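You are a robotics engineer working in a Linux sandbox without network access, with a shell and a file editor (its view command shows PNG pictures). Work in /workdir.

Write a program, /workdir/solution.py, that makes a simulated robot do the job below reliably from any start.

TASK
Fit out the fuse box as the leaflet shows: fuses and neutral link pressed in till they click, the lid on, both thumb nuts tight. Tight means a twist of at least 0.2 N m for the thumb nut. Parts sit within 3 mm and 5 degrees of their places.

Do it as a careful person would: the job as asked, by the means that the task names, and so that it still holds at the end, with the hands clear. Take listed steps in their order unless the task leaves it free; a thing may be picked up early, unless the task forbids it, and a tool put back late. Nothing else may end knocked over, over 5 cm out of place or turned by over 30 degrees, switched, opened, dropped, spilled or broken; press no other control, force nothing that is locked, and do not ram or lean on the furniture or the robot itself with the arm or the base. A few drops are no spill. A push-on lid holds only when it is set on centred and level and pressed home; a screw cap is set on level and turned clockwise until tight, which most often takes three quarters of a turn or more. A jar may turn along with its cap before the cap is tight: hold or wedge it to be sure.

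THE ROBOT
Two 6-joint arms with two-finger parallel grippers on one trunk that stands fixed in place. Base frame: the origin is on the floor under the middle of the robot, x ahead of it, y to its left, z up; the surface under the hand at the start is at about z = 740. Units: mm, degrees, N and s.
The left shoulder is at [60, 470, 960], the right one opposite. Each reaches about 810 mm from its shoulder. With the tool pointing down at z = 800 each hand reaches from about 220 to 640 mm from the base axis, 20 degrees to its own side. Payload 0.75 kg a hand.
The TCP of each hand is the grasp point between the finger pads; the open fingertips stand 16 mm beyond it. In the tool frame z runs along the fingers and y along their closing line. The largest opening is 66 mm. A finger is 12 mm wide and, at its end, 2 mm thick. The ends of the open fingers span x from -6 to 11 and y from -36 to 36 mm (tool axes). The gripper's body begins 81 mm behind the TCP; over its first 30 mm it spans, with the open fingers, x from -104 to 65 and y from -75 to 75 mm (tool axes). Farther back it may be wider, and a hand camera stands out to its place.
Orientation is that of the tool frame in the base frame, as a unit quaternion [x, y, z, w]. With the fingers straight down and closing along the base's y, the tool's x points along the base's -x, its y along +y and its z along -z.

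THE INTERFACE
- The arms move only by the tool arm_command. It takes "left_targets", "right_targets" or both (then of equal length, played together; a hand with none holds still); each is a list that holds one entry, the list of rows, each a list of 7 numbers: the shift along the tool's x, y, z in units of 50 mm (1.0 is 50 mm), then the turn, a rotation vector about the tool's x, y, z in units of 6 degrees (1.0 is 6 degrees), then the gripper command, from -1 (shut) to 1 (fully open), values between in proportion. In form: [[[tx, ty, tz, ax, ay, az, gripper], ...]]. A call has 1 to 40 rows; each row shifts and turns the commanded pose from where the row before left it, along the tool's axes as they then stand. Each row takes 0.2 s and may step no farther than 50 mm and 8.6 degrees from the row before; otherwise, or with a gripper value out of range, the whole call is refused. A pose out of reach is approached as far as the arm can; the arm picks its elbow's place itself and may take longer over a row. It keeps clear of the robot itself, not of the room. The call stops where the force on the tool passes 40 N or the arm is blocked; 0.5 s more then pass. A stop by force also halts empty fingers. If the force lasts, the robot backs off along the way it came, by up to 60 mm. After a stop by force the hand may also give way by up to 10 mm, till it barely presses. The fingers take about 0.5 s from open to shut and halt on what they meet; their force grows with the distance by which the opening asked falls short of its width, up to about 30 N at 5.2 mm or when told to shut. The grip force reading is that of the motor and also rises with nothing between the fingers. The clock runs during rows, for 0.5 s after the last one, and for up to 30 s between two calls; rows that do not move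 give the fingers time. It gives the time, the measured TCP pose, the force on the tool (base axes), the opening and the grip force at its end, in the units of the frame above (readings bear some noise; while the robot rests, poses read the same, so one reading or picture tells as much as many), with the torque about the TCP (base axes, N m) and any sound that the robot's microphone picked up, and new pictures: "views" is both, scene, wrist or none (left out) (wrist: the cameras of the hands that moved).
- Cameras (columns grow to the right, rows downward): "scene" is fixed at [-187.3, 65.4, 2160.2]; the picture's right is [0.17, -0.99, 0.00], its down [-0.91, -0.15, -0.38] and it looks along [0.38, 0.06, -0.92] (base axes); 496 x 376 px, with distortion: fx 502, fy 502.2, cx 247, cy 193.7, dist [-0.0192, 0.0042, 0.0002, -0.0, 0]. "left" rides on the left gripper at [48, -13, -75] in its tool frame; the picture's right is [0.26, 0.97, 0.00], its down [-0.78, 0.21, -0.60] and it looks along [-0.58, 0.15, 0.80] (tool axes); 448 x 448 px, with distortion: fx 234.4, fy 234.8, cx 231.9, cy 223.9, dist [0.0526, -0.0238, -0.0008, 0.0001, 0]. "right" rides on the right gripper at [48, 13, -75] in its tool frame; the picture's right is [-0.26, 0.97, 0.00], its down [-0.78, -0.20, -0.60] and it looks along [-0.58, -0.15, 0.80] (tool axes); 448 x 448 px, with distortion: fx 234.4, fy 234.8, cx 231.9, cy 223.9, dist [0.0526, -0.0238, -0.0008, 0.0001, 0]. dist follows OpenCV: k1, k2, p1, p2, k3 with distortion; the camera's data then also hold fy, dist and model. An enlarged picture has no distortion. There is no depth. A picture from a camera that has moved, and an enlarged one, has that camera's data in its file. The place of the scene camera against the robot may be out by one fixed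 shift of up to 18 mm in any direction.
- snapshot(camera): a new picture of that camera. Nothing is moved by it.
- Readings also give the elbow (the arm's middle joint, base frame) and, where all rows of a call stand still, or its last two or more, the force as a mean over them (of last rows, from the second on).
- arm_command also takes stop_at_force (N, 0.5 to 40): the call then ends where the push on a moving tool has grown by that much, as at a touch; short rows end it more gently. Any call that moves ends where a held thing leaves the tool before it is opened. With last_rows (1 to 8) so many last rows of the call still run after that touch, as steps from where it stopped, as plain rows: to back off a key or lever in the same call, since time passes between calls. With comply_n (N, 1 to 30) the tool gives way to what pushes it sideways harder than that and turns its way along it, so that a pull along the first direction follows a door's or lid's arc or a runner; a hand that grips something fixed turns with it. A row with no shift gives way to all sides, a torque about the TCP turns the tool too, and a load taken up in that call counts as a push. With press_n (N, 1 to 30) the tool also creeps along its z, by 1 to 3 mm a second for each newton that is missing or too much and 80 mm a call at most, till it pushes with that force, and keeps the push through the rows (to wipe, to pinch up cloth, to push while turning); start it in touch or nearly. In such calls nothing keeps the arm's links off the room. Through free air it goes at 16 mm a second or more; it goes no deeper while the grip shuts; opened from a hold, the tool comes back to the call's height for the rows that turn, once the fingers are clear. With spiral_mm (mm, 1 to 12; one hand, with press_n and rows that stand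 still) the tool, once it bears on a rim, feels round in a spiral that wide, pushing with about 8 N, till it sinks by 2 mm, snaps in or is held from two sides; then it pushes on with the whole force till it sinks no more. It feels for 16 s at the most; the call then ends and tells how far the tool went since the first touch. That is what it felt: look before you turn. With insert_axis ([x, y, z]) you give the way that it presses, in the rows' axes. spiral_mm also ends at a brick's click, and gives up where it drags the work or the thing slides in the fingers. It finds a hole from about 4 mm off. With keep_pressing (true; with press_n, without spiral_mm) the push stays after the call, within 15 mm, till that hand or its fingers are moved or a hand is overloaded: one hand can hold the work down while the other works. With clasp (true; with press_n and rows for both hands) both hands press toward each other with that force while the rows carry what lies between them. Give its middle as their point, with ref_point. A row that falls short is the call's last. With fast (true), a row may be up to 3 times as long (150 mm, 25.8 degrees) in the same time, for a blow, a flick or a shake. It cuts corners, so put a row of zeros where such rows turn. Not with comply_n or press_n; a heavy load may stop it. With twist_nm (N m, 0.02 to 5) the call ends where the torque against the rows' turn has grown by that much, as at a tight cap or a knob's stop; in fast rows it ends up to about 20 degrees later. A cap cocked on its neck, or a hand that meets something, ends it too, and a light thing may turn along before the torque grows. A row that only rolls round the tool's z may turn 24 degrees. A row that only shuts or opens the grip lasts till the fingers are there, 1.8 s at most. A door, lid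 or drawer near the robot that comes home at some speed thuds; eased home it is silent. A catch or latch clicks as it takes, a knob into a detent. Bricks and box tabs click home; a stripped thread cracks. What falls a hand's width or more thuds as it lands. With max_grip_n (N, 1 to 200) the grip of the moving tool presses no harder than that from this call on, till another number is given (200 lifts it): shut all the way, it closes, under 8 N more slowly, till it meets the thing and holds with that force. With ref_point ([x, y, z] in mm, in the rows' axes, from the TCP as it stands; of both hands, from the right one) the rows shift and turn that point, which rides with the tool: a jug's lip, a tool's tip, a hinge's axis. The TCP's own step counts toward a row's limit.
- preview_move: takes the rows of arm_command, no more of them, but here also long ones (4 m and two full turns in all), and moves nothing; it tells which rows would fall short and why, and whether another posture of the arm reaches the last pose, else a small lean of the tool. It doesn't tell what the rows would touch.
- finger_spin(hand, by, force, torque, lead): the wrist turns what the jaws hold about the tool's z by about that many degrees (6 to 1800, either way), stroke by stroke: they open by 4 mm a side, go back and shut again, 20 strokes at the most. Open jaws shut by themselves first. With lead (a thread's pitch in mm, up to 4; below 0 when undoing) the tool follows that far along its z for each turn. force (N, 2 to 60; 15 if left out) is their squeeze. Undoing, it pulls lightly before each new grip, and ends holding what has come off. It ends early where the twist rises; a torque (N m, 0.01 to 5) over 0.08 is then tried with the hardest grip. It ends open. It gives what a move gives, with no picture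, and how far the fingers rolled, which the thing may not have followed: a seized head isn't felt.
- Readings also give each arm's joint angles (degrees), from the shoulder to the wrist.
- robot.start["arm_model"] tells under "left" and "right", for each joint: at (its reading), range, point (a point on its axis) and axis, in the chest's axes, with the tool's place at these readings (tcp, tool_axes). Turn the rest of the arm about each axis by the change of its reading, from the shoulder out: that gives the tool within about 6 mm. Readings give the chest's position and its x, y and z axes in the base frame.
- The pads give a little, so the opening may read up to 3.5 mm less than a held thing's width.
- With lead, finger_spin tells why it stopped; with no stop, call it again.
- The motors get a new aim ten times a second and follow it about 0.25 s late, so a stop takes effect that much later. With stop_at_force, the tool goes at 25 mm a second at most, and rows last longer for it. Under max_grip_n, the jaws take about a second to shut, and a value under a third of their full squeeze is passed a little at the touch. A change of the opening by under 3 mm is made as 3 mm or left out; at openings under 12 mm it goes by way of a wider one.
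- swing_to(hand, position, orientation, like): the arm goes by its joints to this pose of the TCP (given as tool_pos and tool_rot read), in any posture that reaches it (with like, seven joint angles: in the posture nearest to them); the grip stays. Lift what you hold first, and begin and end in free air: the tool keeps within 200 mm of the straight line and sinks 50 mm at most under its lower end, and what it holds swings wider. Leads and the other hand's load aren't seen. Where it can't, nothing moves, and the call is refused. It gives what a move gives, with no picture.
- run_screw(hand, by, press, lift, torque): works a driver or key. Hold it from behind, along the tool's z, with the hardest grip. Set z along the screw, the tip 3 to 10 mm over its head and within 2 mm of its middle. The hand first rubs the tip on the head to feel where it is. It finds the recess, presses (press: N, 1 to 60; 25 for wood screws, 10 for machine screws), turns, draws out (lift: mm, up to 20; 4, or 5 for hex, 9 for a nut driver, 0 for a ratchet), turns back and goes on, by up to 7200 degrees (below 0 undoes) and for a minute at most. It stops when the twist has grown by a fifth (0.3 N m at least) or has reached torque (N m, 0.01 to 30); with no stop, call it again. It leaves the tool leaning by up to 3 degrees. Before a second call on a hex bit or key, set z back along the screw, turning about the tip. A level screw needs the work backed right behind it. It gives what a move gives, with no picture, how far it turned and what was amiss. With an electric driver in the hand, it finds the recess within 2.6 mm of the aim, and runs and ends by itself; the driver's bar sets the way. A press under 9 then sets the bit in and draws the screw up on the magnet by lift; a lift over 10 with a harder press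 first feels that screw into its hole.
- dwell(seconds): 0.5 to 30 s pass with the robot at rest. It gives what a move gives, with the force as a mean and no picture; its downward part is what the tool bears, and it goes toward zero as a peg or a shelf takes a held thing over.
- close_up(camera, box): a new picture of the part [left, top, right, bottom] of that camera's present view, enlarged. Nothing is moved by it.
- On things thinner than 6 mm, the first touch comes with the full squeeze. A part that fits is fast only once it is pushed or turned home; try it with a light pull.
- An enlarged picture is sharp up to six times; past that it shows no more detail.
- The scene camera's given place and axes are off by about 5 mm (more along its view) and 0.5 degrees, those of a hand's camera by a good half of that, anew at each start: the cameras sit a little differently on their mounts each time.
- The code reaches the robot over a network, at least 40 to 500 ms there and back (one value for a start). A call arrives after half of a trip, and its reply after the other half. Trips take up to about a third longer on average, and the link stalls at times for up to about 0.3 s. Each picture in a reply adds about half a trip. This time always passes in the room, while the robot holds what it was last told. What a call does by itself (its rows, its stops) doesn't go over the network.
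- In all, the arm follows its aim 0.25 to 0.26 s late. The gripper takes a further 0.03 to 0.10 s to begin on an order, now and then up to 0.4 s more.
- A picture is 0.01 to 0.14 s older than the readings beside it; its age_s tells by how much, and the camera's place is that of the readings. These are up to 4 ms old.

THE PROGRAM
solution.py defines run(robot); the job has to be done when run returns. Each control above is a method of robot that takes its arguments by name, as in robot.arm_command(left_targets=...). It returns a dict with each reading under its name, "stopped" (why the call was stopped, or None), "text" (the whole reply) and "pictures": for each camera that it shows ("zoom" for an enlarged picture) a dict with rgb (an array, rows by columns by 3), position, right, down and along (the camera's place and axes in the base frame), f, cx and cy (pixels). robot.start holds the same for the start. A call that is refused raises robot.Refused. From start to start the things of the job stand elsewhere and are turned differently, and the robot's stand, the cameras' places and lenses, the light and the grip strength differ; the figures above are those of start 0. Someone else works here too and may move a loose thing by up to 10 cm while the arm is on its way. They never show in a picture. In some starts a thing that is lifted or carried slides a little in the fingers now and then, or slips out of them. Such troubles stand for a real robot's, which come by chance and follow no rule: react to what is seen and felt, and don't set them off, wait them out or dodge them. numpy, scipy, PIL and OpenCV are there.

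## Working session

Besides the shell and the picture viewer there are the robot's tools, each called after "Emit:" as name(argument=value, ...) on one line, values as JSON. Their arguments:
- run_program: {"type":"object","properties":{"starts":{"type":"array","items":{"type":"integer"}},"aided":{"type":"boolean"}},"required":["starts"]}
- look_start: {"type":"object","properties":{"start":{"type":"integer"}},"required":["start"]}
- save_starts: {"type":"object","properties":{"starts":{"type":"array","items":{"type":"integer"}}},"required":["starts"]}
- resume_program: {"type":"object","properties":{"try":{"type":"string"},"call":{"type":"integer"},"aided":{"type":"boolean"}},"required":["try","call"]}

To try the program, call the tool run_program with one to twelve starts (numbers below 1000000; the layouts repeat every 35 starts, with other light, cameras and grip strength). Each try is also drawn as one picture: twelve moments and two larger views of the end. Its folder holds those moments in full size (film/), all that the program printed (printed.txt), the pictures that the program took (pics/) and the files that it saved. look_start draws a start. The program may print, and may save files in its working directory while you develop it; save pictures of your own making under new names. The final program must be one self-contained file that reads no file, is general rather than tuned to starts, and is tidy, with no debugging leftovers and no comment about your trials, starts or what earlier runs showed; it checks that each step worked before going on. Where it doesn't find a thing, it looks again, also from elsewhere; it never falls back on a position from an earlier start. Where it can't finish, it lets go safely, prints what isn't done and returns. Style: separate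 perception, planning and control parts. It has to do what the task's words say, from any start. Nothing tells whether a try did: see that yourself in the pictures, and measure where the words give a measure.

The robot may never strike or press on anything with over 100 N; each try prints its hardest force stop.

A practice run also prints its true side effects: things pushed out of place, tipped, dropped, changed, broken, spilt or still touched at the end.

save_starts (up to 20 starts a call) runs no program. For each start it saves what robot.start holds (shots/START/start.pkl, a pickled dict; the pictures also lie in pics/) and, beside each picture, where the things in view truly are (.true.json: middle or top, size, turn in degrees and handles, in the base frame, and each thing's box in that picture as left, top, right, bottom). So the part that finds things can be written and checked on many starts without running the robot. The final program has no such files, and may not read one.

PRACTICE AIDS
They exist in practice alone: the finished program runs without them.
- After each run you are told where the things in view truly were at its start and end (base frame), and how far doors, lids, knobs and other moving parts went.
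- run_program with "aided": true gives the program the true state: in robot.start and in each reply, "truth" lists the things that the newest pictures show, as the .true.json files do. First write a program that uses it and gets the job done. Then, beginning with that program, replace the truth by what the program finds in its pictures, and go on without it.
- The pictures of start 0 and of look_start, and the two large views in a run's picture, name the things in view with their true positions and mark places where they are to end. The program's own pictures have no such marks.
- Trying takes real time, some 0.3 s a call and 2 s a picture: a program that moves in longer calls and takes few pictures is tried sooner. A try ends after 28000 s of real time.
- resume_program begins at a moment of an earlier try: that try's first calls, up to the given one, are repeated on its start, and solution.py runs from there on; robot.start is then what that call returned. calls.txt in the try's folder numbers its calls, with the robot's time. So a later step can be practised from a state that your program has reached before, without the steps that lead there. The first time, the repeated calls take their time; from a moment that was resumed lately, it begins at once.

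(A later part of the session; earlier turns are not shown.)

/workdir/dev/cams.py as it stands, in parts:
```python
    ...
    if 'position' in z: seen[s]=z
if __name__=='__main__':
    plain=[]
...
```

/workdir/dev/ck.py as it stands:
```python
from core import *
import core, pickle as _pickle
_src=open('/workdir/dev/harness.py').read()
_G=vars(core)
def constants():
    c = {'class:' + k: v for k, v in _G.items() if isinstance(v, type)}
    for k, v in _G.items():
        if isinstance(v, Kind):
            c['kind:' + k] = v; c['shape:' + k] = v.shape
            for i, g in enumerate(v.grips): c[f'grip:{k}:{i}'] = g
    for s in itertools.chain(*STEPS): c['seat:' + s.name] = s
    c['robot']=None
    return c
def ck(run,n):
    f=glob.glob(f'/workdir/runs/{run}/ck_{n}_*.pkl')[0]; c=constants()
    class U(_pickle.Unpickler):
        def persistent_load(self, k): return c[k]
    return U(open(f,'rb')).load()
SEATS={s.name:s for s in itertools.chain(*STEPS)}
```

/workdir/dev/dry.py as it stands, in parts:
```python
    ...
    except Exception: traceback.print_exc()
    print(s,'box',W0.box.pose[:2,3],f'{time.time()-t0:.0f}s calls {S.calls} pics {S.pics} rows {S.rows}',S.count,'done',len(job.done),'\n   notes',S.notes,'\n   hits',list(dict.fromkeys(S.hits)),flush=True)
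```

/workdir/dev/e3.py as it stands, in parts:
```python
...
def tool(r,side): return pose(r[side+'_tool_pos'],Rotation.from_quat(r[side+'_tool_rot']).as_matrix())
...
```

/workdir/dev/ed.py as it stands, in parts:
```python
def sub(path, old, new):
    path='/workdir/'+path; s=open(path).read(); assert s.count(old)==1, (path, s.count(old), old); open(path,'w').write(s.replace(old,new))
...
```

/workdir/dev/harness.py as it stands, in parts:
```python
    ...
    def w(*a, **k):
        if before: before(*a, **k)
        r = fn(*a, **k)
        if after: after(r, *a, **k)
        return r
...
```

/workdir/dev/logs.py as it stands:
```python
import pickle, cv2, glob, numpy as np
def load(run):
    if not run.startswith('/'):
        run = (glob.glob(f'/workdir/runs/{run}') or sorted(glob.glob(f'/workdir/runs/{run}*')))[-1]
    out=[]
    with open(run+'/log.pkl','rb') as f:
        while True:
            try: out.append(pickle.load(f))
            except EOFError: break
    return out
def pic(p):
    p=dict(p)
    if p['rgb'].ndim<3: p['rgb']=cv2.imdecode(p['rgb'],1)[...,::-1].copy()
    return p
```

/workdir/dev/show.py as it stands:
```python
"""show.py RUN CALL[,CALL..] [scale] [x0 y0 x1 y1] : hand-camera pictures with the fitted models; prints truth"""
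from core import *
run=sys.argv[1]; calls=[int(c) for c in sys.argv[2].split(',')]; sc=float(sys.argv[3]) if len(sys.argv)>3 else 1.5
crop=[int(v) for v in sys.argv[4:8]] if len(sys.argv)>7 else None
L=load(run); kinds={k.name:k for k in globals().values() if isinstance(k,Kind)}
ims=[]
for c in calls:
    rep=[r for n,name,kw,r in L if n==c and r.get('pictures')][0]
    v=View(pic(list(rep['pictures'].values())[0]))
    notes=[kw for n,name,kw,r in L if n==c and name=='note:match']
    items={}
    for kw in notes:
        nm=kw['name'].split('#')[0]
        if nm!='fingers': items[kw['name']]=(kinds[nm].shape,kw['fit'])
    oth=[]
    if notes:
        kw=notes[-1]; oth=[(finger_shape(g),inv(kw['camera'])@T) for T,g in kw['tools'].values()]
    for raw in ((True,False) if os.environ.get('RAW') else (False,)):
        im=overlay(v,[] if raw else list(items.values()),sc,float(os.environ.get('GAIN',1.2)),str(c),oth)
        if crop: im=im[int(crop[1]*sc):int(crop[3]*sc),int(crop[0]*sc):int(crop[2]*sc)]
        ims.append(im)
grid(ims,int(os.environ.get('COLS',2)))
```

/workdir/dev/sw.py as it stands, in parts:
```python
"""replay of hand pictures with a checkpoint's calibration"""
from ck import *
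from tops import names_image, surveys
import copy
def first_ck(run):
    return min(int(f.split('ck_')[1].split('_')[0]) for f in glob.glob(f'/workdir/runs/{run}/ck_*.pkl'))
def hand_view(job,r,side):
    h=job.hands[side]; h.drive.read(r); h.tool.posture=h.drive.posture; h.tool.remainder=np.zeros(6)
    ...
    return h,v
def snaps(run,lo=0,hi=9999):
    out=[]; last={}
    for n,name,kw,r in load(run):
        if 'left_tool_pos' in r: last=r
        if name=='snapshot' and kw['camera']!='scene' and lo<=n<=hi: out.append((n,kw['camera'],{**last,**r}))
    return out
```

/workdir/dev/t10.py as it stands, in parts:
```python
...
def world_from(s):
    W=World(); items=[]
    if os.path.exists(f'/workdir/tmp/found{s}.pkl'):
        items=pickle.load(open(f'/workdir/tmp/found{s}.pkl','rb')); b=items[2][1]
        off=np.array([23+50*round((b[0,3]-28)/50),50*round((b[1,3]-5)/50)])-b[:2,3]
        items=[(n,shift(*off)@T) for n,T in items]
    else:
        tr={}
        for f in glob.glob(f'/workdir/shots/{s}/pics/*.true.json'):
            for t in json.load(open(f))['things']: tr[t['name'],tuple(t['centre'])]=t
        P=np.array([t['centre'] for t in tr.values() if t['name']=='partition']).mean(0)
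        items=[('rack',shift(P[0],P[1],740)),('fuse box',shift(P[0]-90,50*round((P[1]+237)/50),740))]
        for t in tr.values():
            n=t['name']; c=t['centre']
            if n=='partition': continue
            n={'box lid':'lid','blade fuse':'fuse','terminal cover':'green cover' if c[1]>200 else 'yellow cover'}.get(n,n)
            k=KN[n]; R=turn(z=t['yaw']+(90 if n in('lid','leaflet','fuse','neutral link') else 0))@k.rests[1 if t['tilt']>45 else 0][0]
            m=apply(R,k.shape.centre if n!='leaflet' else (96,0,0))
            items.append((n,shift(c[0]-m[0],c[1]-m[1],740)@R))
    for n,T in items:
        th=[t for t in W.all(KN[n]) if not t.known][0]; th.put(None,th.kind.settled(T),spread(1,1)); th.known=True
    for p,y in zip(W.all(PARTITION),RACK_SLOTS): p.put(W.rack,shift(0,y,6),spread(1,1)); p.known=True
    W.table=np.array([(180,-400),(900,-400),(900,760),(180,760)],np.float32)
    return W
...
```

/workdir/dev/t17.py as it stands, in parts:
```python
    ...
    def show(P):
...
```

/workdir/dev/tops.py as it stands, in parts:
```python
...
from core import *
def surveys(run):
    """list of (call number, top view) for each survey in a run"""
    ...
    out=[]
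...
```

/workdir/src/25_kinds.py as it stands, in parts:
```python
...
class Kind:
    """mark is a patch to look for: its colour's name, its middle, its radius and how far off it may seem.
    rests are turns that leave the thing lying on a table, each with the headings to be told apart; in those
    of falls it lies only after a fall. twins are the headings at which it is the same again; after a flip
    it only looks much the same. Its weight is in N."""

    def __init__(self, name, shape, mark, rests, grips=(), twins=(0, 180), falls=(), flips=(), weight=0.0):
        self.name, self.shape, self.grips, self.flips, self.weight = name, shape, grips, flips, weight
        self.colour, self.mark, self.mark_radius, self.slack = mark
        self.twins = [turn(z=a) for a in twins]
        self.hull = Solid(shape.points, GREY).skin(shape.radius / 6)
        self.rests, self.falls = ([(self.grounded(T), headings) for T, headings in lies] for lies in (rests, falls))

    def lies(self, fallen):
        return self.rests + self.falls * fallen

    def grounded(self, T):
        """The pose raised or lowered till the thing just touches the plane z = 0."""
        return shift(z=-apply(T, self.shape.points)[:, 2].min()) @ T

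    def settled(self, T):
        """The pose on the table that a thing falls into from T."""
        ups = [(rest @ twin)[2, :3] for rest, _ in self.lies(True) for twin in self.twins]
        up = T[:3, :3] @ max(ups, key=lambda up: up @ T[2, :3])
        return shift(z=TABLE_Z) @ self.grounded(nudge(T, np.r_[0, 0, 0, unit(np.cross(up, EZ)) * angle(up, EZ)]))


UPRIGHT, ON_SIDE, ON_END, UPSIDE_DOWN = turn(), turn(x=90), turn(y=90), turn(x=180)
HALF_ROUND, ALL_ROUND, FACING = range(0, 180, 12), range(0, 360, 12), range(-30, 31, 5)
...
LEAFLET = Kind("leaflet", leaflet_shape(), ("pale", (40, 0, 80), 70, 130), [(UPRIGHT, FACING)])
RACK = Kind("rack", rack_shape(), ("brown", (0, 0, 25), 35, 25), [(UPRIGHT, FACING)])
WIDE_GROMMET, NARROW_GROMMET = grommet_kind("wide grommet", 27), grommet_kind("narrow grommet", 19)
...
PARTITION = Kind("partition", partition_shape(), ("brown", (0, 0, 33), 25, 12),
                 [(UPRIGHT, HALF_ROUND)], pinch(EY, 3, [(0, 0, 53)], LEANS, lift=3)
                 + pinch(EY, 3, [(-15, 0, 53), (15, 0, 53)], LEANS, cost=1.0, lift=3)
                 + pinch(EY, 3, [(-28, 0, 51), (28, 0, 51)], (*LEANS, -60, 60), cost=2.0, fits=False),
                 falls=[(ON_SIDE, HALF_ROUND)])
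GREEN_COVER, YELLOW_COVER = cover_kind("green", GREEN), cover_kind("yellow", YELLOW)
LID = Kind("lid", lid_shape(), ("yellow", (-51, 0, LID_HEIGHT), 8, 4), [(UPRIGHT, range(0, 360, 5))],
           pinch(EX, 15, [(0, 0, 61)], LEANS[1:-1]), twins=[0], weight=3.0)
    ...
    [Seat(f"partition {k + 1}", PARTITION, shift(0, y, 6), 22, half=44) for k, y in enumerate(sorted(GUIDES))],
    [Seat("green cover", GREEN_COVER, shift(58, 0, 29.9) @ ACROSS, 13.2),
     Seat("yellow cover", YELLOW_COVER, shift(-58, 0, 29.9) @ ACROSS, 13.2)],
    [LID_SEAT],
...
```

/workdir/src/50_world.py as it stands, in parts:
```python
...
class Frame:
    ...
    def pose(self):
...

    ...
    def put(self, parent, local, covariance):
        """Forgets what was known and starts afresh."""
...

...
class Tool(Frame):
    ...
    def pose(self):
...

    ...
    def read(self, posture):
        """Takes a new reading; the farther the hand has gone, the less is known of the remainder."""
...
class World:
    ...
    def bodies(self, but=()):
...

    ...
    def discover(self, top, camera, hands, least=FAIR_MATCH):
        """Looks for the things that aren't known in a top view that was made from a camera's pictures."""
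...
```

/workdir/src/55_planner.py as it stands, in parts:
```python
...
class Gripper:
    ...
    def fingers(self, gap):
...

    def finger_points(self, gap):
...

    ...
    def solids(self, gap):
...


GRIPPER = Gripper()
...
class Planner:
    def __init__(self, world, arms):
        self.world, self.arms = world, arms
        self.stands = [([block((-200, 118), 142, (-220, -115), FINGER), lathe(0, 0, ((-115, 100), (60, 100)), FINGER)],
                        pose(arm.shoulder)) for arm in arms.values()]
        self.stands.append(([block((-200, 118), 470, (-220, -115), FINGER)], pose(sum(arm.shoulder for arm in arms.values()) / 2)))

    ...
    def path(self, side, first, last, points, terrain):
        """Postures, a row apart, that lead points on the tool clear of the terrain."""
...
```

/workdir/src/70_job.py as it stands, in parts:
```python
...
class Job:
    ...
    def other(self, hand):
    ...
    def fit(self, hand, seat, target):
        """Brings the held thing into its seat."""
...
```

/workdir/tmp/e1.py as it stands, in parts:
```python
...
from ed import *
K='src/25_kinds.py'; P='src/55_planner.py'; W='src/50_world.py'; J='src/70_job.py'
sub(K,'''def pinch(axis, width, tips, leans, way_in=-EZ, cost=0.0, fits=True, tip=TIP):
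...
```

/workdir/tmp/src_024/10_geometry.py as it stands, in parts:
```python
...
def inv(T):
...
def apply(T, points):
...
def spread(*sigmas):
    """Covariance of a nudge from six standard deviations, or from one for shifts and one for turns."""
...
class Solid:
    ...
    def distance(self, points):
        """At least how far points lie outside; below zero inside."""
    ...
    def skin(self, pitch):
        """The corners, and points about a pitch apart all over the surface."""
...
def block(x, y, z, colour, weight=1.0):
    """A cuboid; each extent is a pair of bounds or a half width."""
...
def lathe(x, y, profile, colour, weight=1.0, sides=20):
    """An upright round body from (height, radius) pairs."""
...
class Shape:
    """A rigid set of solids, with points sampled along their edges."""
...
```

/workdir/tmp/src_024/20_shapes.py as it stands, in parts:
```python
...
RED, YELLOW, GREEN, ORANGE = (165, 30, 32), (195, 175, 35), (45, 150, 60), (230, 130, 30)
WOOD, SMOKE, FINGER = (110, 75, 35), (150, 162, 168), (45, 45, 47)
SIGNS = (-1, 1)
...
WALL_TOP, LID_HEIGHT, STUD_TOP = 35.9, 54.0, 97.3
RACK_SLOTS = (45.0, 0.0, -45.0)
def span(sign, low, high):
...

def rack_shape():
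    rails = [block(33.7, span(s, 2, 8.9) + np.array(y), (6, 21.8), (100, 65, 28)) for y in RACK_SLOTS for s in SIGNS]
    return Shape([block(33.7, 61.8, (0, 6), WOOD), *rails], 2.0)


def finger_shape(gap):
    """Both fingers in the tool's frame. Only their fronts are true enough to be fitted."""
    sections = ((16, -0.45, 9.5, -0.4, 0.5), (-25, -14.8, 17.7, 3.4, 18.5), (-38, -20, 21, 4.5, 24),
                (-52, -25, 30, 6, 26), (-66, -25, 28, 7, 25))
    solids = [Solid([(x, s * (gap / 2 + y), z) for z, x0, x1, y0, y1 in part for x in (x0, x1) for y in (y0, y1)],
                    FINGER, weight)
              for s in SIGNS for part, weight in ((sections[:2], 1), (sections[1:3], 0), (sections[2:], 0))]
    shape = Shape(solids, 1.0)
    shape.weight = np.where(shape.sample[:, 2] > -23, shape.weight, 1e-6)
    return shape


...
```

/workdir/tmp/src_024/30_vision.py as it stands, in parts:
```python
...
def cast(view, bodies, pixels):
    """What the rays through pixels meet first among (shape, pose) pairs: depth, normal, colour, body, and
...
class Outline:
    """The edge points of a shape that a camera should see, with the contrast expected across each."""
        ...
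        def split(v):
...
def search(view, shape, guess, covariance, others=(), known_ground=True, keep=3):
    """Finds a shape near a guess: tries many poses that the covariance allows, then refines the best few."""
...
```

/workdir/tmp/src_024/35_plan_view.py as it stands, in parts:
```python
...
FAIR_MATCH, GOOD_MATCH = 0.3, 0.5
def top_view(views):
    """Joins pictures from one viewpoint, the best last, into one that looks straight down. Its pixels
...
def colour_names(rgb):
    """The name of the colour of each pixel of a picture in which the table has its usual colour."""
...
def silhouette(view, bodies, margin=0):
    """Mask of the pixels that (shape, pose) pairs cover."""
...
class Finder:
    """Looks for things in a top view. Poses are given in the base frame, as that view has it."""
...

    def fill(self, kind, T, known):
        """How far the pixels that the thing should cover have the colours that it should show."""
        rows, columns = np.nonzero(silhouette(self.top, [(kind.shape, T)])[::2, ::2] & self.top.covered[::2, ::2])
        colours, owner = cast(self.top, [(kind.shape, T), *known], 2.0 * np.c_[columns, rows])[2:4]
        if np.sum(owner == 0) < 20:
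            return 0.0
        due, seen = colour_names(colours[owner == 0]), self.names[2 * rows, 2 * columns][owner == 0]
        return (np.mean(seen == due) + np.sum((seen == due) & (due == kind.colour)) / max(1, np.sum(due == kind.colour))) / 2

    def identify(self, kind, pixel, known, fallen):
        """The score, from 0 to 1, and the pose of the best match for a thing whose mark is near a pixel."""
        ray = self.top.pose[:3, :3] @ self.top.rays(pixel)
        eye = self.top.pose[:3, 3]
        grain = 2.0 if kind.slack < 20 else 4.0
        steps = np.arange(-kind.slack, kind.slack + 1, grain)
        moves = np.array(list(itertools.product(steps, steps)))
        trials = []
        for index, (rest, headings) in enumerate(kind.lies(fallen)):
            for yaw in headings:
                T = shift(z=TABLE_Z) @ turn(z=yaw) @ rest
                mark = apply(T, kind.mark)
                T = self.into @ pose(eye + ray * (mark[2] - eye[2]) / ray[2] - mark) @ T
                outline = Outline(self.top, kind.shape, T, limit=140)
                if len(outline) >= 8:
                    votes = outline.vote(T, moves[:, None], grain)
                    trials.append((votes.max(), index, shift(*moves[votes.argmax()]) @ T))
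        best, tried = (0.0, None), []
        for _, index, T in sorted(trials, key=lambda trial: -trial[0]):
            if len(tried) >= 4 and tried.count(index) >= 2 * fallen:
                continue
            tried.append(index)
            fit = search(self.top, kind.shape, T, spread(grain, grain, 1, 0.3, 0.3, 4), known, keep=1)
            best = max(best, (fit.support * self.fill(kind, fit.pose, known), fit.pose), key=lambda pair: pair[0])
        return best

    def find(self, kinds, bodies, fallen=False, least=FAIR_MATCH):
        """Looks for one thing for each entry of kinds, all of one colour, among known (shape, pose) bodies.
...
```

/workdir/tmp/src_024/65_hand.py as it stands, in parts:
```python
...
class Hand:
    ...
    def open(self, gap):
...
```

```bash
cd /workdir/dev; RAW=1 COLS=4 python3 show.py 025_start47 58,60 1.6 110 20 340 250; cp ../tmp/a.png ../tmp/b.png; RAW=1 COLS=4 python3 show.py 025_start53 127,129 1.6 110 20 340 250; python3 ../tmp/sheet.py ../tmp/c.png 1 1.0 ../tmp/b.png ../tmp/a.png
```

```text
(no output)
```

View /workdir/tmp/c.png

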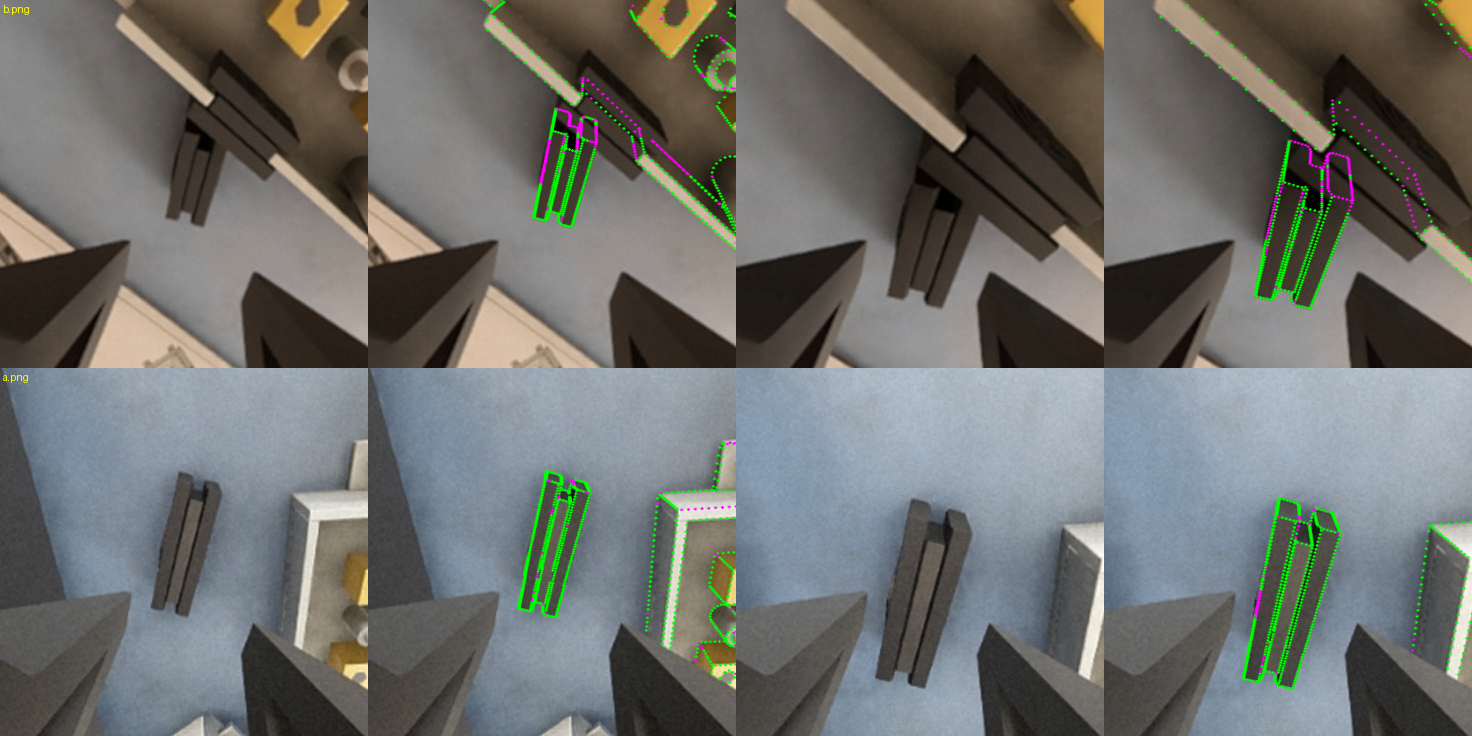

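```bash
cd /workdir/dev; grep "^ 12[4-9]\|^ 13[0-3]" ../runs/025_start53/dev.txt | sed 's/  */ /g' | cut -c1-150; python3 - <<'EOF'
from core import *
for n,name,kw,r in load('025_start53'):
    if n in(127,129) and name=='note:match' and 'grom' in kw['name']:
        P=kw['camera']@kw['fit']; print(n,kw['name'],kw['fit'][:3,3],P[:3,3],P[2,:3],kw['camera'][:3,3],kw['support'])
EOF
```

```text
 124 685s TAKE left narrow grommet#14 [236.5 394. 752.8] width 17.9 lean 0 q [ 24.6 4.9 154.3 -1. 21.9 -83.6]
 124 685s park right
 126 697s l rows 33 at [235.7 388.7 855.6] miss [ 0.3 -2.1 1.1 -0.3 -0.3 0.4] F [ 2.3 -0.5 0.9] gap 32.2 
 127 700s see fuse box#2 sup 0.63 n 546 d [ 0.5 -0.2 0.7 -0.1 -0.1 -0. ]
 127 701s see narrow grommet#14 sup 0.66 n 445 d [-0.6 1.9 0.7 0. 0.2 -0.1]
 127 701s see+ narrow grommet#14 sup 0.66 n 429 d [-0.6 1.9 0.7 0. 0.2 -0.2]
 127 702s see wide grommet#12 sup 0.72 n 366 d [ 0.2 -0.1 -0.5 -0.1 0.1 0.2]
 128 706s l rows 6 at [235.5 389.7 800.3] miss [ 0.5 -2.1 9.6 -0.1 -0.4 -0.2] F [ 1. -0.6 3.8] gap 32.2 
 129 708s see fuse box#2 sup 0.66 n 295 d [ 0.5 -0.4 0.6 0. -0.1 -0.1]
 129 708s see narrow grommet#14 sup 0.70 n 347 d [0.1 0.6 0.7 0.1 0.1 0.2]
 129 708s see+ narrow grommet#14 sup 0.70 n 348 d [0.1 0.6 0.7 0.1 0.1 0.3]
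 129 709s see wide grommet#12 sup 0.75 n 307 d [ 0.1 -0.1 -0.7 -0. 0.1 -0. ]
 130 712s l rows 2 at [232.7 391.2 799.5] miss [-2.2 -0.7 8.9 0.2 0.1 -0.3] F [-0.3 -0.8 -1.7] gap 32.2 
 131 714s l rows 2 at [232.4 391. 800.2] miss [-2.5 -0.9 9.6 0.3 0.3 -0.3] F [-0.2 -0.5 -1.9] gap 32.2 
 132 716s l rows 2 at [231. 391.4 801.3] miss [-3.8 -0.4 10.7 0.4 0.5 -0.3] F [ 2.8 -0.9 -4.1] gap 32.2 
 133 718s l rows 3 at [230.8 390.9 804.5] miss [-3.9 -0.8 16.8 0.3 0.3 -0.2] F [-0.5 1.1 2.2] gap 32.2 
 133 718s TROUBLE something is in the way of the fingers at the narrow grommet
 133 718s recover
 133 718s withdraw left
127 narrow grommet#14 [ -3.43 -79.66 174.04] [235.81 395.9  740.78] [-0.  0.  1.] [239.69 436.93 927.73] 0.6618699141988724
127 narrow grommet#14 [ -3.47 -79.69 174.04] [235.77 395.93 740.76] [-0.  0.  1.] [239.69 436.93 927.73] 0.664365644494407
127 wide grommet#12 [ -5.35 -74.07 179.6 ] [233.73 387.84 739.44] [-0.  0.  1.] [239.82 436.68 927.45] 0.7198879429444591
129 narrow grommet#14 [ -2.49 -45.47 130.75] [236.18 395.76 740.71] [0. 0. 1.] [239.76 437.8  872.57] 0.6990266205210088
129 narrow grommet#14 [ -2.47 -45.46 130.71] [236.2  395.77 740.75] [0. 0. 1.] [239.76 437.8  872.57] 0.6998679936702608
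129 wide grommet#12 [ -4.44 -39.93 136.55] [233.76 387.88 739.25] [-0.  0.  1.] [239.72 437.73 872.43] 0.748304015951837
```

```bash
cd /workdir/dev; cat > t34.py <<'EOF'
"""calls in which the robot reports keeping clear of itself"""
from core import *
import re
arms=None
for run in sorted(sum((glob.glob(f'/workdir/runs/{p}*') for p in sys.argv[1:]),[])):
    for n,name,kw,r in load(run):
        t=r.get('text','')
        lines=[l for l in t.split('\n') if re.search('robot|itself|short|reach',l) and not l.startswith('truth')]
        if lines and name in('arm_command','swing_to'):
            side='left' if 'left_targets' in kw or kw.get('hand')=='left' else 'right'
            print(run.split('/')[-1],n,side,np.array(r[side+'_tool_pos']),lines[0][:170])
EOF
python3 t34.py 024 025 | cut -c1-260 | head -40
```

```text
024_start1 121 right [ 313.7 -454.3  810.6] right hand out of reach, approached as far as the arm can: row 7 (row 7: the arm would meet the robot's body; short by 9.0 mm and 0.0 degrees)
025_start43 734 left [502.2 240.7 853.9] left hand out of reach, approached as far as the arm can: row 1 (row 1: the arm can't take that pose from this posture; short by 0.0 mm and 4.0 degrees)
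025_start53 128 left [231.7 392.3 799.5] left hand out of reach, approached as far as the arm can: row 6 (row 6: the arm would meet the robot's body; short by 8.0 mm and 0.0 degrees)
025_start53 133 left [227.5 393.6 804. ] left hand out of reach, approached as far as the arm can: row 3 (row 3: the arm would meet the robot's body; short by 5.0 mm and 0.0 degrees)
025_start53 167 left [228.1 399.7 812. ] left hand out of reach, approached as far as the arm can: row 7 (row 7: the arm would meet the robot's body; short by 6.0 mm and 0.0 degrees)
025_start53 169 left [223.8 400.9 814.7] left hand out of reach, approached as far as the arm can: row 4 (row 4: the arm would meet the robot's body; short by 4.0 mm and 0.0 degrees)
```

```bash
cd /workdir/dev; cat > t35.py <<'EOF'
"""how near to the stands the commanded poses went, with and without clipping"""
from sw import *
job=ck('025_start38',49); st=job.planner.stands
parts=[so.skin(6) for so in GRIPPER.BODY]
def dist(T,gap):
    out=[]
    for pts in parts+[GRIPPER.finger_points(gap)]:
        P=apply(T,pts); ds=[(so.distance(apply(inv(S),P)),k,j) for k,(sol,S) in enumerate(st) for j,so in enumerate(sol)]
        d,k,j=min(ds,key=lambda a:a[0].min()); out.append((d.min(),k,j,P[d.argmin()]))
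    i=int(np.argmin([o[0] for o in out])); return i,out[i]
for run in sorted(sum((glob.glob(f'/workdir/runs/{p}*') for p in sys.argv[1:]),[])):
    best=None
    for n,name,kw,r in load(run):
        if name!='arm_command': continue
        side='left' if 'left_targets' in kw else 'right'; T=tool(r,side)
        if T[0,3]>340 or T[2,3]>960: continue
        i,(d,k,j,p)=dist(T,r[side+'_finger_gap']); clip="robot's body" in r['text']
        if clip: print('  CLIP',run.split('/')[-1],n,'part',i,'d %.1f'%d,k,j,p,'x axis',T[:3,0],'z',T[:3,2])
        elif best is None or d<best[0]: best=(d,n,i,k,j,p)
    if best and best[0]<25: print(run.split('/')[-1],'d %.1f'%best[0],best[1:])
EOF
python3 t35.py 024 025 | cut -c1-200
```

```text
024_start0 d 10.7 (251, 2, 2, 0, array([188.83, -30.19, 852.43]))
  CLIP 024_start1 121 part 2 d -11.3 1 0 [ 166.84 -524.29  831.41] x axis [0.66 0.46 0.6 ] z [ 0.49  0.34 -0.8 ]
024_start1 d 6.0 (119, 3, 1, 1, array([ 149.4 , -525.52, 1022.93]))
024_start10 d 13.3 (68, 1, 2, 0, array([191.42, 314.29, 856.82]))
024_start12 d 5.0 (104, 1, 2, 0, array([183.13, -40.68, 840.93]))
024_start14 d 13.0 (149, 1, 2, 0, array([191.11,  20.92, 855.47]))
024_start15 d 6.0 (246, 1, 2, 0, array([182.06,   9.7 , 851.02]))
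024_start16 d 12.9 (84, 0, 2, 0, array([191.04,  -7.35, 851.91]))
024_start17 d 7.3 (135, 0, 2, 0, array([185.37, 223.35, 838.22]))
024_start18 d 2.1 (688, 4, 2, 0, array([180.21, 107.38, 773.06]))
024_start19 d 10.2 (198, 1, 2, 0, array([188.34, 119.6 , 854.7 ]))
024_start2 d 4.9 (64, 0, 2, 0, array([183.03,  47.84, 849.03]))
024_start41 d 15.3 (253, 2, 2, 0, array([192.05,  52.75, 860.25]))
025_start38 d 21.6 (81, 0, 2, 0, array([195.75, 292.25, 866.55]))
025_start39 d 14.4 (197, 1, 2, 0, array([192.5 , -46.81, 859.19]))
025_start40 d 10.1 (651, 1, 2, 0, array([188.19, -43.6 , 851.12]))
025_start42 d 8.4 (78, 1, 2, 0, array([186.54,  78.88, 841.26]))
025_start43 d 9.8 (139, 3, 2, 0, array([187.85, -66.32, 854.55]))
025_start44 d 12.7 (217, 1, 2, 0, array([190.79,  15.28, 855.48]))
025_start46 d 12.1 (202, 2, 2, 0, array([187.87, -99.85, 857.12]))
025_start47 d 9.5 (262, 0, 2, 0, array([187.6 ,  47.2 , 844.71]))
025_start48 d 10.9 (171, 2, 2, 0, array([188.91, -16.22, 855.9 ]))
025_start50 d 9.2 (216, 0, 2, 0, array([187.28, -13.93, 853.13]))
025_start52 d 15.8 (232, 1, 2, 0, array([193.9 ,  39.36, 858.64]))
  CLIP 025_start53 128 part 4 d 6.6 0 0 [184.74 381.72 850.68] x axis [0.33 0.94 0.01] z [-0.01  0.01 -1.  ]
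  CLIP 025_start53 133 part 4 d 3.2 0 0 [181.26 382.7  847.66] x axis [0.33 0.94 0.01] z [-0.02  0.02 -1.  ]
  CLIP 025_start53 167 part 0 d 9.1 0 1 [164.01 436.64 888.38] x axis [-0.34 -0.94 -0.01] z [-0.02  0.02 -1.  ]
  CLIP 025_start53 169 part 0 d 6.3 0 1 [161.49 438.41 892.26] x axis [-0.35 -0.94 -0.01] z [-0.04  0.03 -1.  ]
025_start53 d 3.5 (132, 4, 0, 0, array([181.62, 383.17, 844.62]))
```

```bash
cd /workdir; cat > tmp/e2.py <<'EOF'
import sys; sys.path.insert(0,'/workdir/dev')
from ed import *
K='src/25_kinds.py'; P='src/55_planner.py'; W='src/50_world.py'; J='src/70_job.py'; F='src/35_plan_view.py'; H='src/65_hand.py'
sub(P,'''        self.stands = [([block((-200, 118), 142, (-220, -115), FINGER), lathe(0, 0, ((-115, 100), (60, 100)), FINGER)],
                        pose(arm.shoulder)) for arm in arms.values()]''','''        self.stands = [([block((-200, 118), 142, (-220, -115), FINGER), lathe(0, 0, ((-115, 122), (-50, 122), (60, 100)), FINGER)],
                        pose(arm.shoulder)) for arm in arms.values()]''')
span(F,'    def fill(self','    def identify(','''    def fill(self, kind, T, known):
        """How far the pixels that the thing should cover have the colours that it should show. If it is a loose
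        thing, its colour mustn't spill over its outline."""
        near, around = (silhouette(self.top, [(kind.shape, T)], margin)[::2, ::2] for margin in (3, 12))
        rows, columns = np.nonzero(around & self.top.covered[::2, ::2])
        colours, owner = cast(self.top, [(kind.shape, T), *known], 2.0 * np.c_[columns, rows])[2:4]
        own, seen = (owner == 0) & np.any(colours != SMOKE, axis=1), self.names[2 * rows, 2 * columns]
        if own.sum() < 20:
            return 0.0
        due = colour_names(colours[own])
        agree, marked = seen[own] == due, due == kind.colour
        spilt = np.sum((seen == kind.colour) & (owner < 0) & ~near[rows, columns]) * bool(kind.grips)
        return (agree.mean() + agree[marked].sum() / max(1, marked.sum())) / 2 * own.sum() / (own.sum() + spilt)

    @staticmethod
    def clashes(shape, T, known):
        """Whether the middle of a shape would lie in or against one of the known bodies."""
        middle = apply(T, shape.centre)[None]
        return any(solid.distance(apply(inv(place), middle))[0] < 4 for other, place in known for solid in other.solids)

''')
sub(F,'''            best = max(best, (fit.support * self.fill(kind, fit.pose, known), fit.pose), key=lambda pair: pair[0])''',
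'''            if not self.clashes(kind.shape, fit.pose, known):
                best = max(best, (fit.support * self.fill(kind, fit.pose, known), fit.pose), key=lambda pair: pair[0])''')
sub(K,'("yellow", (-51, 0, LID_HEIGHT), 8, 4)','("yellow", (-51, 0, LID_HEIGHT), 8, 10)')
EOF
python3 tmp/e2.py; sed -n 1,30p src/20_shapes.py; grep -n "class Solid" -A48 src/10_geometry.py | grep -n "def distance" -A6; grep -n "def lathe" -A8 src/*.py
```

```text
# =====================================================================================
# What the things look like. In the box's frame x points to the wall with the two narrow
# notches, y toward L1 and z up from the table. A part's origin is under its middle.
# =====================================================================================

GREY, FLOOR, CERAMIC = (140, 141, 136), (125, 122, 114), (200, 197, 186)
BRASS, COPPER, STEEL = (215, 185, 80), (185, 110, 55), (190, 190, 190)
WHITE, METAL, BLUE, BLACK = (205, 203, 195), (155, 155, 155), (40, 85, 175), (38, 38, 40)
RED, YELLOW, GREEN, ORANGE = (165, 30, 32), (195, 175, 35), (45, 150, 60), (230, 130, 30)
WOOD, SMOKE, FINGER = (110, 75, 35), (150, 162, 168), (45, 45, 47)

SIGNS = (-1, 1)
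WAYS = (72.0, 24.0, -24.0, -72.0)
GUIDES = (48.0, 0.0, -48.0)
POSTS = ((80.0, 90.0), (-80.0, -90.0))
WALL_TOP, LID_HEIGHT, STUD_TOP = 35.9, 54.0, 97.3
RACK_SLOTS = (45.0, 0.0, -45.0)


def span(sign, low, high):
    return sorted((sign * low, sign * high))


def bar(x, section, colour, weight=1.0):
    """A body along x from its cross-section, given as (y, z) pairs."""
    return Solid([(end, y, z) for end in x for y, z in section], colour, weight)


16:116-    def distance(self, points):
17-117-        """At least how far points lie outside; below zero inside."""
18-118-        return (points @ self.planes[:, :3].T + self.planes[:, 3]).max(axis=-1)
19-119-
20-120-    def skin(self, pitch):
21-121-        """The corners, and points about a pitch apart all over the surface."""
22-122-        points = [self.points]
src/10_geometry.py:147:def lathe(x, y, profile, colour, weight=1.0, sides=20):
src/10_geometry.py-148-    """An upright round body from (height, radius) pairs."""
src/10_geometry.py-149-    return Solid([(*p, z) for z, radius in profile for p in ring(x, y, radius, sides)], colour, weight)
src/10_geometry.py-150-
src/10_geometry.py-151-
src/10_geometry.py-152-class Shape:
src/10_geometry.py-153-    """A rigid set of solids, with points sampled along their edges."""
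src/10_geometry.py-154-
src/10_geometry.py-155-    def __init__(self, solids, pitch=2.0):
```

```bash
cd /workdir/dev; cat > bench.py <<'EOF'
"""finder benchmark. bench.py scene|hand RUN..."""
from sw import *
import time
def truth_of(run):
    tr={}
    for n,name,kw,r in load(run):
        if n>first_ck(run): break
        for t in r.get('truth',[]):
            nm={'box lid':'lid','blade fuse':'fuse','terminal cover':'green cover' if t['centre'][1]>200 else 'yellow cover'}.get(t['name'],t['name'])
            tr[nm,tuple(t['centre'])]=t
    return tr
SCORES=[]
_id=Finder.identify
def ident(f,kind,px,known,fallen):
    r=_id(f,kind,px,known,fallen)
    if r[1] is not None: SCORES.append((kind,r[0],apply(f.top.pose@r[1],kind.shape.centre)))
    return r
Finder.identify=ident
def right(tr,name,c,tol): return any(nm==name and np.linalg.norm((np.array(p)-c)[:2])<tol for nm,p in tr)
def score_at(kind,c): return max([s for k,s,p in SCORES if k is kind and np.linalg.norm((p-c)[:2])<6],default=0)
def scene(run):
    job=ck(run,first_ck(run)); tr=truth_of(run); n,views=surveys(run)[0]; top=top_view(views); top.pose=job.world.overhead.pose
    last=[r for m,name,kw,r in load(run) if m<n and 'left_tool_pos' in r][-1]
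    for h in job.hands.values(): h.drive.read(last); h.tool.posture=h.drive.posture
    robot=[(Shape(so,50.0),T) for so,T in sum((h.solids() for h in job.hands.values()),[])+Planner(job.world,job.planner.arms).stands]
    top.covered&=~silhouette(top,[(s,inv(top.pose)@T) for s,T in robot],12)
    W=World(); W.overhead.put(None,top.pose,spread(1,.1)); SCORES.clear(); t0=time.time(); W.discover(top,W.overhead,robot)
    out=[]; good={}
    for t in W.things:
        if t.kind is PARTITION: continue
        c=apply(t.pose,t.shape.centre)
        if not t.known: out.append('miss '+t.kind.name)
        elif t.kind.grips and not right(tr,t.kind.name,c,13): out.append(f'FALSE {t.kind.name} {c[:2].round()} {score_at(t.kind,c):.2f}')
        else: good.setdefault(t.kind.name,[]).append(score_at(t.kind,c))
    wrong=max([(round(s,2),k.name) for k,s,p in SCORES if k.grips and not right(tr,k.name,p,25)],default=0)
    print(run,f'{time.time()-t0:.0f}s',' '.join(f"{''.join(w[:2] for w in k.split())}{min(v):.2f}".replace('0.','.') for k,v in good.items()),'| wrong',wrong,out,flush=True)
def hand(run):
    job=ck(run,first_ck(run)); tr=truth_of(run); W=job.world; res={}
    for n,side,r in snaps(run,0,first_ck(run)):
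        h,v=hand_view(job,r,side); top=top_view([v]); f=Finder(top)
        for t in W.things:
            if not t.known or not t.kind.grips or t.kind is PARTITION: continue
            others=W.bodies([t])+[h.fingers()]; c=apply(t.pose,t.shape.centre)
            m=silhouette(top,[(t.shape,f.into@t.pose)]); 
            if m.sum()==0 or (m&top.covered).sum()<0.5*m.sum(): continue
            vis=(m&top.covered&~silhouette(top,[(s,f.into@T) for s,T in others if np.linalg.norm(T[:3,3]-top.pose[:3,3])<np.linalg.norm(c-top.pose[:3,3])+60])).sum()/m.sum()
            SCORES.clear(); T=f.find([t.kind],others,False,1.2*FAIR_MATCH)[0]
            ok=T is not None and np.linalg.norm((apply(T,t.shape.centre)-c)[:2])<20
            s=max([s for k,s,p in SCORES if np.linalg.norm((p-c)[:2])<20],default=0); w=max([s for k,s,p in SCORES if np.linalg.norm((p-c)[:2])>=20],default=0)
            res.setdefault(t.kind.name,[]).append((vis,ok,T is not None and not ok,s,w,n,np.linalg.norm(c-top.pose[:3,3])))
    pickle.dump(res,open(f'/workdir/tmp/hb_{run}.pkl','wb'))
    print(run,[f'{k} n{x[5]} v{x[0]:.1f} s{x[3]:.2f} d{x[6]:.0f}'+(f' FALSE {x[4]:.2f}' if x[2] else '') for k,v in res.items() for x in v if x[2] or x[0]>0.85 and not x[1]],sum(x[1] for v in res.values() for x in v),'hits',flush=True)
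if __name__=='__main__':
    for run in sys.argv[2:]: globals()[sys.argv[1]](run)
EOF
export OMP_NUM_THREADS=1; (python3 bench.py scene $(cd ../runs; ls -d 024*) > ../tmp/b1.txt 2>&1 &); python3 bench.py scene $(cd ../runs; ls -d 025*) > ../tmp/b2.txt 2>&1; sleep 15; cat ../tmp/b1.txt ../tmp/b2.txt | sed 's/np.float64//; s/_start/:/' | cut -c1-260
```

```text
024:0 17s le.80 ra.62 fubo.57 grco.77 yeco.85 li.65 neli.69 thnu.74 fu.61 wigr.85 nagr.79 | wrong ((0.54), 'narrow grommet') []
024:1 16s le.77 ra.62 fubo.57 grco.70 yeco.72 li.70 neli.69 thnu.73 fu.56 wigr.77 nagr.74 | wrong ((0.57), 'wide grommet') []
024:10 15s le.61 ra.66 fubo.52 grco.78 yeco.77 li.54 neli.72 thnu.76 fu.60 wigr.63 nagr.76 | wrong ((0.48), 'narrow grommet') []
024:12 18s le.83 ra.66 fubo.65 grco.80 yeco.74 li.72 neli.73 thnu.84 fu.61 wigr.61 nagr.74 | wrong ((0.57), 'wide grommet') []
024:14 15s le.79 ra.45 fubo.60 grco.78 yeco.76 li.64 neli.66 thnu.81 fu.62 wigr.74 nagr.73 | wrong ((0.58), 'wide grommet') []
024:15 14s le.55 ra.69 fubo.56 grco.74 yeco.75 li.63 neli.67 thnu.81 fu.56 wigr.75 nagr.78 | wrong ((0.54), 'narrow grommet') []
024:16 14s le.81 ra.60 fubo.57 grco.79 yeco.87 li.65 neli.71 thnu.81 fu.60 wigr.85 nagr.80 | wrong ((0.53), 'narrow grommet') []
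024:17 14s le.79 ra.57 fubo.51 grco.73 yeco.72 li.57 neli.59 thnu.77 fu.58 wigr.89 nagr.74 | wrong ((0.51), 'narrow grommet') []
024:18 14s le.72 ra.63 fubo.57 yeco.76 li.66 neli.65 thnu.72 fu.60 wigr.77 nagr.55 | wrong ((0.49), 'narrow grommet') ['miss green cover']
024:19 18s le.85 ra.63 fubo.63 grco.77 yeco.73 li.67 neli.62 thnu.82 fu.61 wigr.78 nagr.83 | wrong ((0.51), 'narrow grommet') []
024:2 17s le.81 ra.55 fubo.64 grco.77 yeco.86 li.69 neli.73 thnu.82 fu.62 wigr.74 nagr.76 | wrong ((0.45), 'narrow grommet') []
024:41 17s le.55 ra.57 fubo.63 grco.79 yeco.85 li.69 neli.76 thnu.84 fu.56 wigr.75 nagr.58 | wrong ((0.48), 'narrow grommet') []
025:38 22s ra.35 fubo.53 grco.80 yeco.62 wigr.73 nagr.80 | wrong ((0.58), 'narrow grommet') ['miss leaflet', 'miss lid', 'miss neutral link', 'miss thumb nut', 'miss thumb nut', 'miss fuse', 'miss fuse', 'miss fuse', 'miss narrow grommet']
025:39 16s le.55 ra.64 fubo.56 grco.72 yeco.87 li.48 neli.71 thnu.78 fu.59 wigr.76 nagr.75 | wrong ((0.55), 'narrow grommet') []
025:40 17s le.80 ra.62 fubo.59 grco.78 yeco.82 li.64 neli.62 thnu.68 fu.57 wigr.78 nagr.73 | wrong ((0.49), 'narrow grommet') []
025:42 16s le.50 ra.38 fubo.60 li.64 thnu.73 fu.58 wigr.83 nagr.78 | wrong ((0.57), 'narrow grommet') ['miss green cover', 'FALSE yellow cover [ 467. -271.] 0.77', 'FALSE neutral link [ 297. -311.] 0.64']
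025:43 16s le.79 ra.54 fubo.62 grco.72 yeco.85 li.70 neli.73 thnu.83 fu.62 wigr.78 nagr.79 | wrong ((0.55), 'narrow grommet') []
025:44 24s le.47 ra.45 fubo.34 grco.62 yeco.61 li.37 neli.48 thnu.60 fu.32 wigr.59 nagr.67 | wrong ((0.43), 'narrow grommet') ['FALSE thumb nut [ 248. -151.] 0.62', 'FALSE fuse [ 650. -141.] 0.47']
025:46 16s le.78 ra.63 fubo.62 grco.70 yeco.87 li.68 neli.72 thnu.85 fu.65 wigr.87 nagr.70 | wrong ((0.55), 'narrow grommet') []
025:47 15s le.81 ra.63 fubo.61 grco.81 yeco.77 li.74 neli.75 thnu.83 fu.62 wigr.56 nagr.74 | wrong ((0.56), 'wide grommet') []
025:48 17s le.84 ra.62 fubo.65 grco.79 yeco.81 li.70 neli.68 thnu.82 fu.58 wigr.80 nagr.70 | wrong ((0.51), 'narrow grommet') []
025:50 17s le.74 ra.64 fubo.60 grco.77 yeco.80 li.65 neli.68 thnu.83 fu.60 wigr.77 nagr.67 | wrong ((0.45), 'narrow grommet') []
025:52 17s le.78 ra.66 fubo.62 grco.76 yeco.74 li.67 neli.67 thnu.82 fu.62 wigr.81 nagr.66 | wrong ((0.51), 'narrow grommet') []
025:53 26s le.46 ra.42 fubo.53 grco.65 yeco.78 neli.63 thnu.58 fu.36 wigr.75 nagr.78 | wrong ((0.61), 'narrow grommet') ['miss lid', 'miss narrow grommet']
```

```bash
cd /workdir; cat > tmp/e3.py <<'EOF'
import sys; sys.path.insert(0,'/workdir/dev')
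from ed import *
K='src/25_kinds.py'; P='src/55_planner.py'; W='src/50_world.py'; J='src/70_job.py'; F='src/35_plan_view.py'; H='src/65_hand.py'; S='src/20_shapes.py'
span(F,'    def fill(self','    @staticmethod\n    def clashes','''    def fill(self, kind, T, known):
        """How far the thing's upper faces have the colours that they should. The colour of a loose thing
        mustn't spill over its outline."""
        near, around = (silhouette(self.top, [(kind.guise, T)], margin)[::2, ::2] for margin in (3, 12))
        rows, columns = np.nonzero(around & self.top.covered[::2, ::2])
        normals, colours, owner = cast(self.top, [(kind.guise, T), *known], 2.0 * np.c_[columns, rows])[1:4]
        own, seen = (owner == 0) & np.any(colours != SMOKE, axis=1), self.names[2 * rows, 2 * columns]
        if own.sum() < 20:
            return 0.0
        due, weights = colour_names(colours[own]), np.clip(-normals[own, 2], 0.1, 1)
        agree, marked = weights * (seen[own] == due), due == kind.colour
        spilt = np.sum((seen == kind.colour) & (owner < 0) & ~near[rows, columns]) * bool(kind.grips)
        share = agree.sum() / weights.sum() + agree[marked].sum() / max(1, weights[marked].sum())
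        return share / 2 * own.sum() / (own.sum() + spilt)

''')
sub(F,'outline = Outline(self.top, kind.shape, T, limit=140)','outline = Outline(self.top, kind.guise, T, limit=140)')
sub(F,'fit = search(self.top, kind.shape, T, spread(grain','fit = search(self.top, kind.guise, T, spread(grain')
sub(K,'''    it only looks much the same. Its weight is in N."""

    def __init__(self, name, shape, mark, rests, grips=(), twins=(0, 180), falls=(), flips=(), weight=0.0):
        self.name, self.shape, self.grips, self.flips, self.weight = name, shape, grips, flips, weight
''','''    it only looks much the same. Its weight is in N. guise is the shape to search for, if that is another."""

    def __init__(self, name, shape, mark, rests, grips=(), twins=(0, 180), falls=(), flips=(), weight=0.0, guise=None):
        self.name, self.shape, self.grips, self.flips, self.weight = name, shape, grips, flips, weight
        self.guise = guise or shape
''')
sub(K,'RACK = Kind("rack", rack_shape(), ("brown", (0, 0, 25), 35, 25), [(UPRIGHT, FACING)])','RACK = Kind("rack", rack_shape(), ("brown", (0, 0, 35), 35, 25), [(UPRIGHT, FACING)], guise=rack_shape(RACK_SLOTS))')
span(S,'def rack_shape():','def finger_shape','''def rack_shape(filled=()):
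    rails = [block(33.7, span(s, 2, 8.9) + np.array(y), (6, 21.8), (100, 65, 28)) for y in RACK_SLOTS for s in SIGNS]
    plates = [block(44, (y - 1.5, y + 1.5), (6, 72), ORANGE) for y in filled]
    return Shape([block(33.7, 61.8, (0, 6), WOOD), *rails, *plates], 2.0)


''')
EOF
python3 tmp/e3.py; cd dev; sed -i 's/right(tr,t.kind.name,c,13)/right(tr,t.kind.name,c,22)/' bench.py; export OMP_NUM_THREADS=1; (python3 bench.py scene 024_start{0,10,14,15,18,41} 025_start{39,47} > ../tmp/b1.txt 2>&1 &); python3 bench.py scene 025_start{38,42,44,53,52,50} > ../tmp/b2.txt 2>&1; sleep 15; cat ../tmp/b1.txt ../tmp/b2.txt | sed 's/np.float64//; s/_start/:/' | cut -c1-260
```

```text
024:0 17s le.80 ra.51 fubo.61 grco.77 yeco.85 li.64 neli.69 thnu.77 fu.66 wigr.84 nagr.77 | wrong ((0.54), 'narrow grommet') []
024:10 15s le.61 ra.51 fubo.54 grco.78 yeco.78 li.54 neli.73 thnu.78 fu.63 wigr.63 nagr.77 | wrong ((0.48), 'narrow grommet') []
024:14 15s le.79 ra.57 fubo.62 grco.78 yeco.76 li.64 neli.67 thnu.81 fu.67 wigr.75 nagr.74 | wrong ((0.61), 'wide grommet') []
024:15 16s le.55 ra.56 fubo.59 grco.74 yeco.75 li.62 neli.68 thnu.85 fu.63 wigr.75 nagr.77 | wrong ((0.54), 'narrow grommet') []
024:18 14s le.72 ra.54 fubo.60 yeco.76 li.65 neli.66 thnu.74 fu.68 wigr.78 nagr.54 | wrong ((0.5), 'narrow grommet') ['miss green cover']
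024:41 18s le.55 ra.57 fubo.66 grco.79 yeco.85 li.69 neli.77 thnu.84 fu.65 wigr.76 nagr.59 | wrong ((0.48), 'narrow grommet') []
025:39 15s le.55 ra.59 fubo.59 grco.72 yeco.87 li.48 neli.71 thnu.81 fu.66 wigr.76 nagr.73 | wrong ((0.55), 'narrow grommet') []
025:47 15s le.81 ra.58 fubo.64 grco.81 yeco.77 li.73 neli.76 thnu.83 fu.67 wigr.56 nagr.75 | wrong ((0.6), 'wide grommet') []
025:38 21s ra.65 fubo.52 grco.80 yeco.64 wigr.70 nagr.78 | wrong ((0.54), 'narrow grommet') ['miss leaflet', 'miss lid', 'miss neutral link', 'miss thumb nut', 'miss thumb nut', 'miss fuse', 'miss fuse', 'miss fuse', 'miss narrow grommet']
025:42 15s le.50 ra.55 fubo.59 yeco.77 li.63 neli.65 thnu.73 fu.64 wigr.82 nagr.78 | wrong ((0.56), 'narrow grommet') ['miss green cover']
025:44 23s le.47 ra.41 fubo.34 grco.63 yeco.61 li.35 neli.47 thnu.59 fu.42 wigr.59 nagr.64 | wrong ((0.44), 'wide grommet') []
025:53 23s le.46 ra.49 fubo.55 grco.67 yeco.78 neli.64 thnu.58 fu.49 wigr.73 nagr.77 | wrong ((0.59), 'narrow grommet') ['miss lid', 'miss narrow grommet']
025:52 18s le.78 ra.58 fubo.65 grco.76 yeco.74 li.66 neli.68 thnu.82 fu.67 wigr.82 nagr.66 | wrong ((0.52), 'narrow grommet') []
025:50 18s le.74 ra.62 fubo.62 grco.77 yeco.80 li.64 neli.69 thnu.83 fu.66 wigr.77 nagr.67 | wrong ((0.45), 'narrow grommet') []
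```

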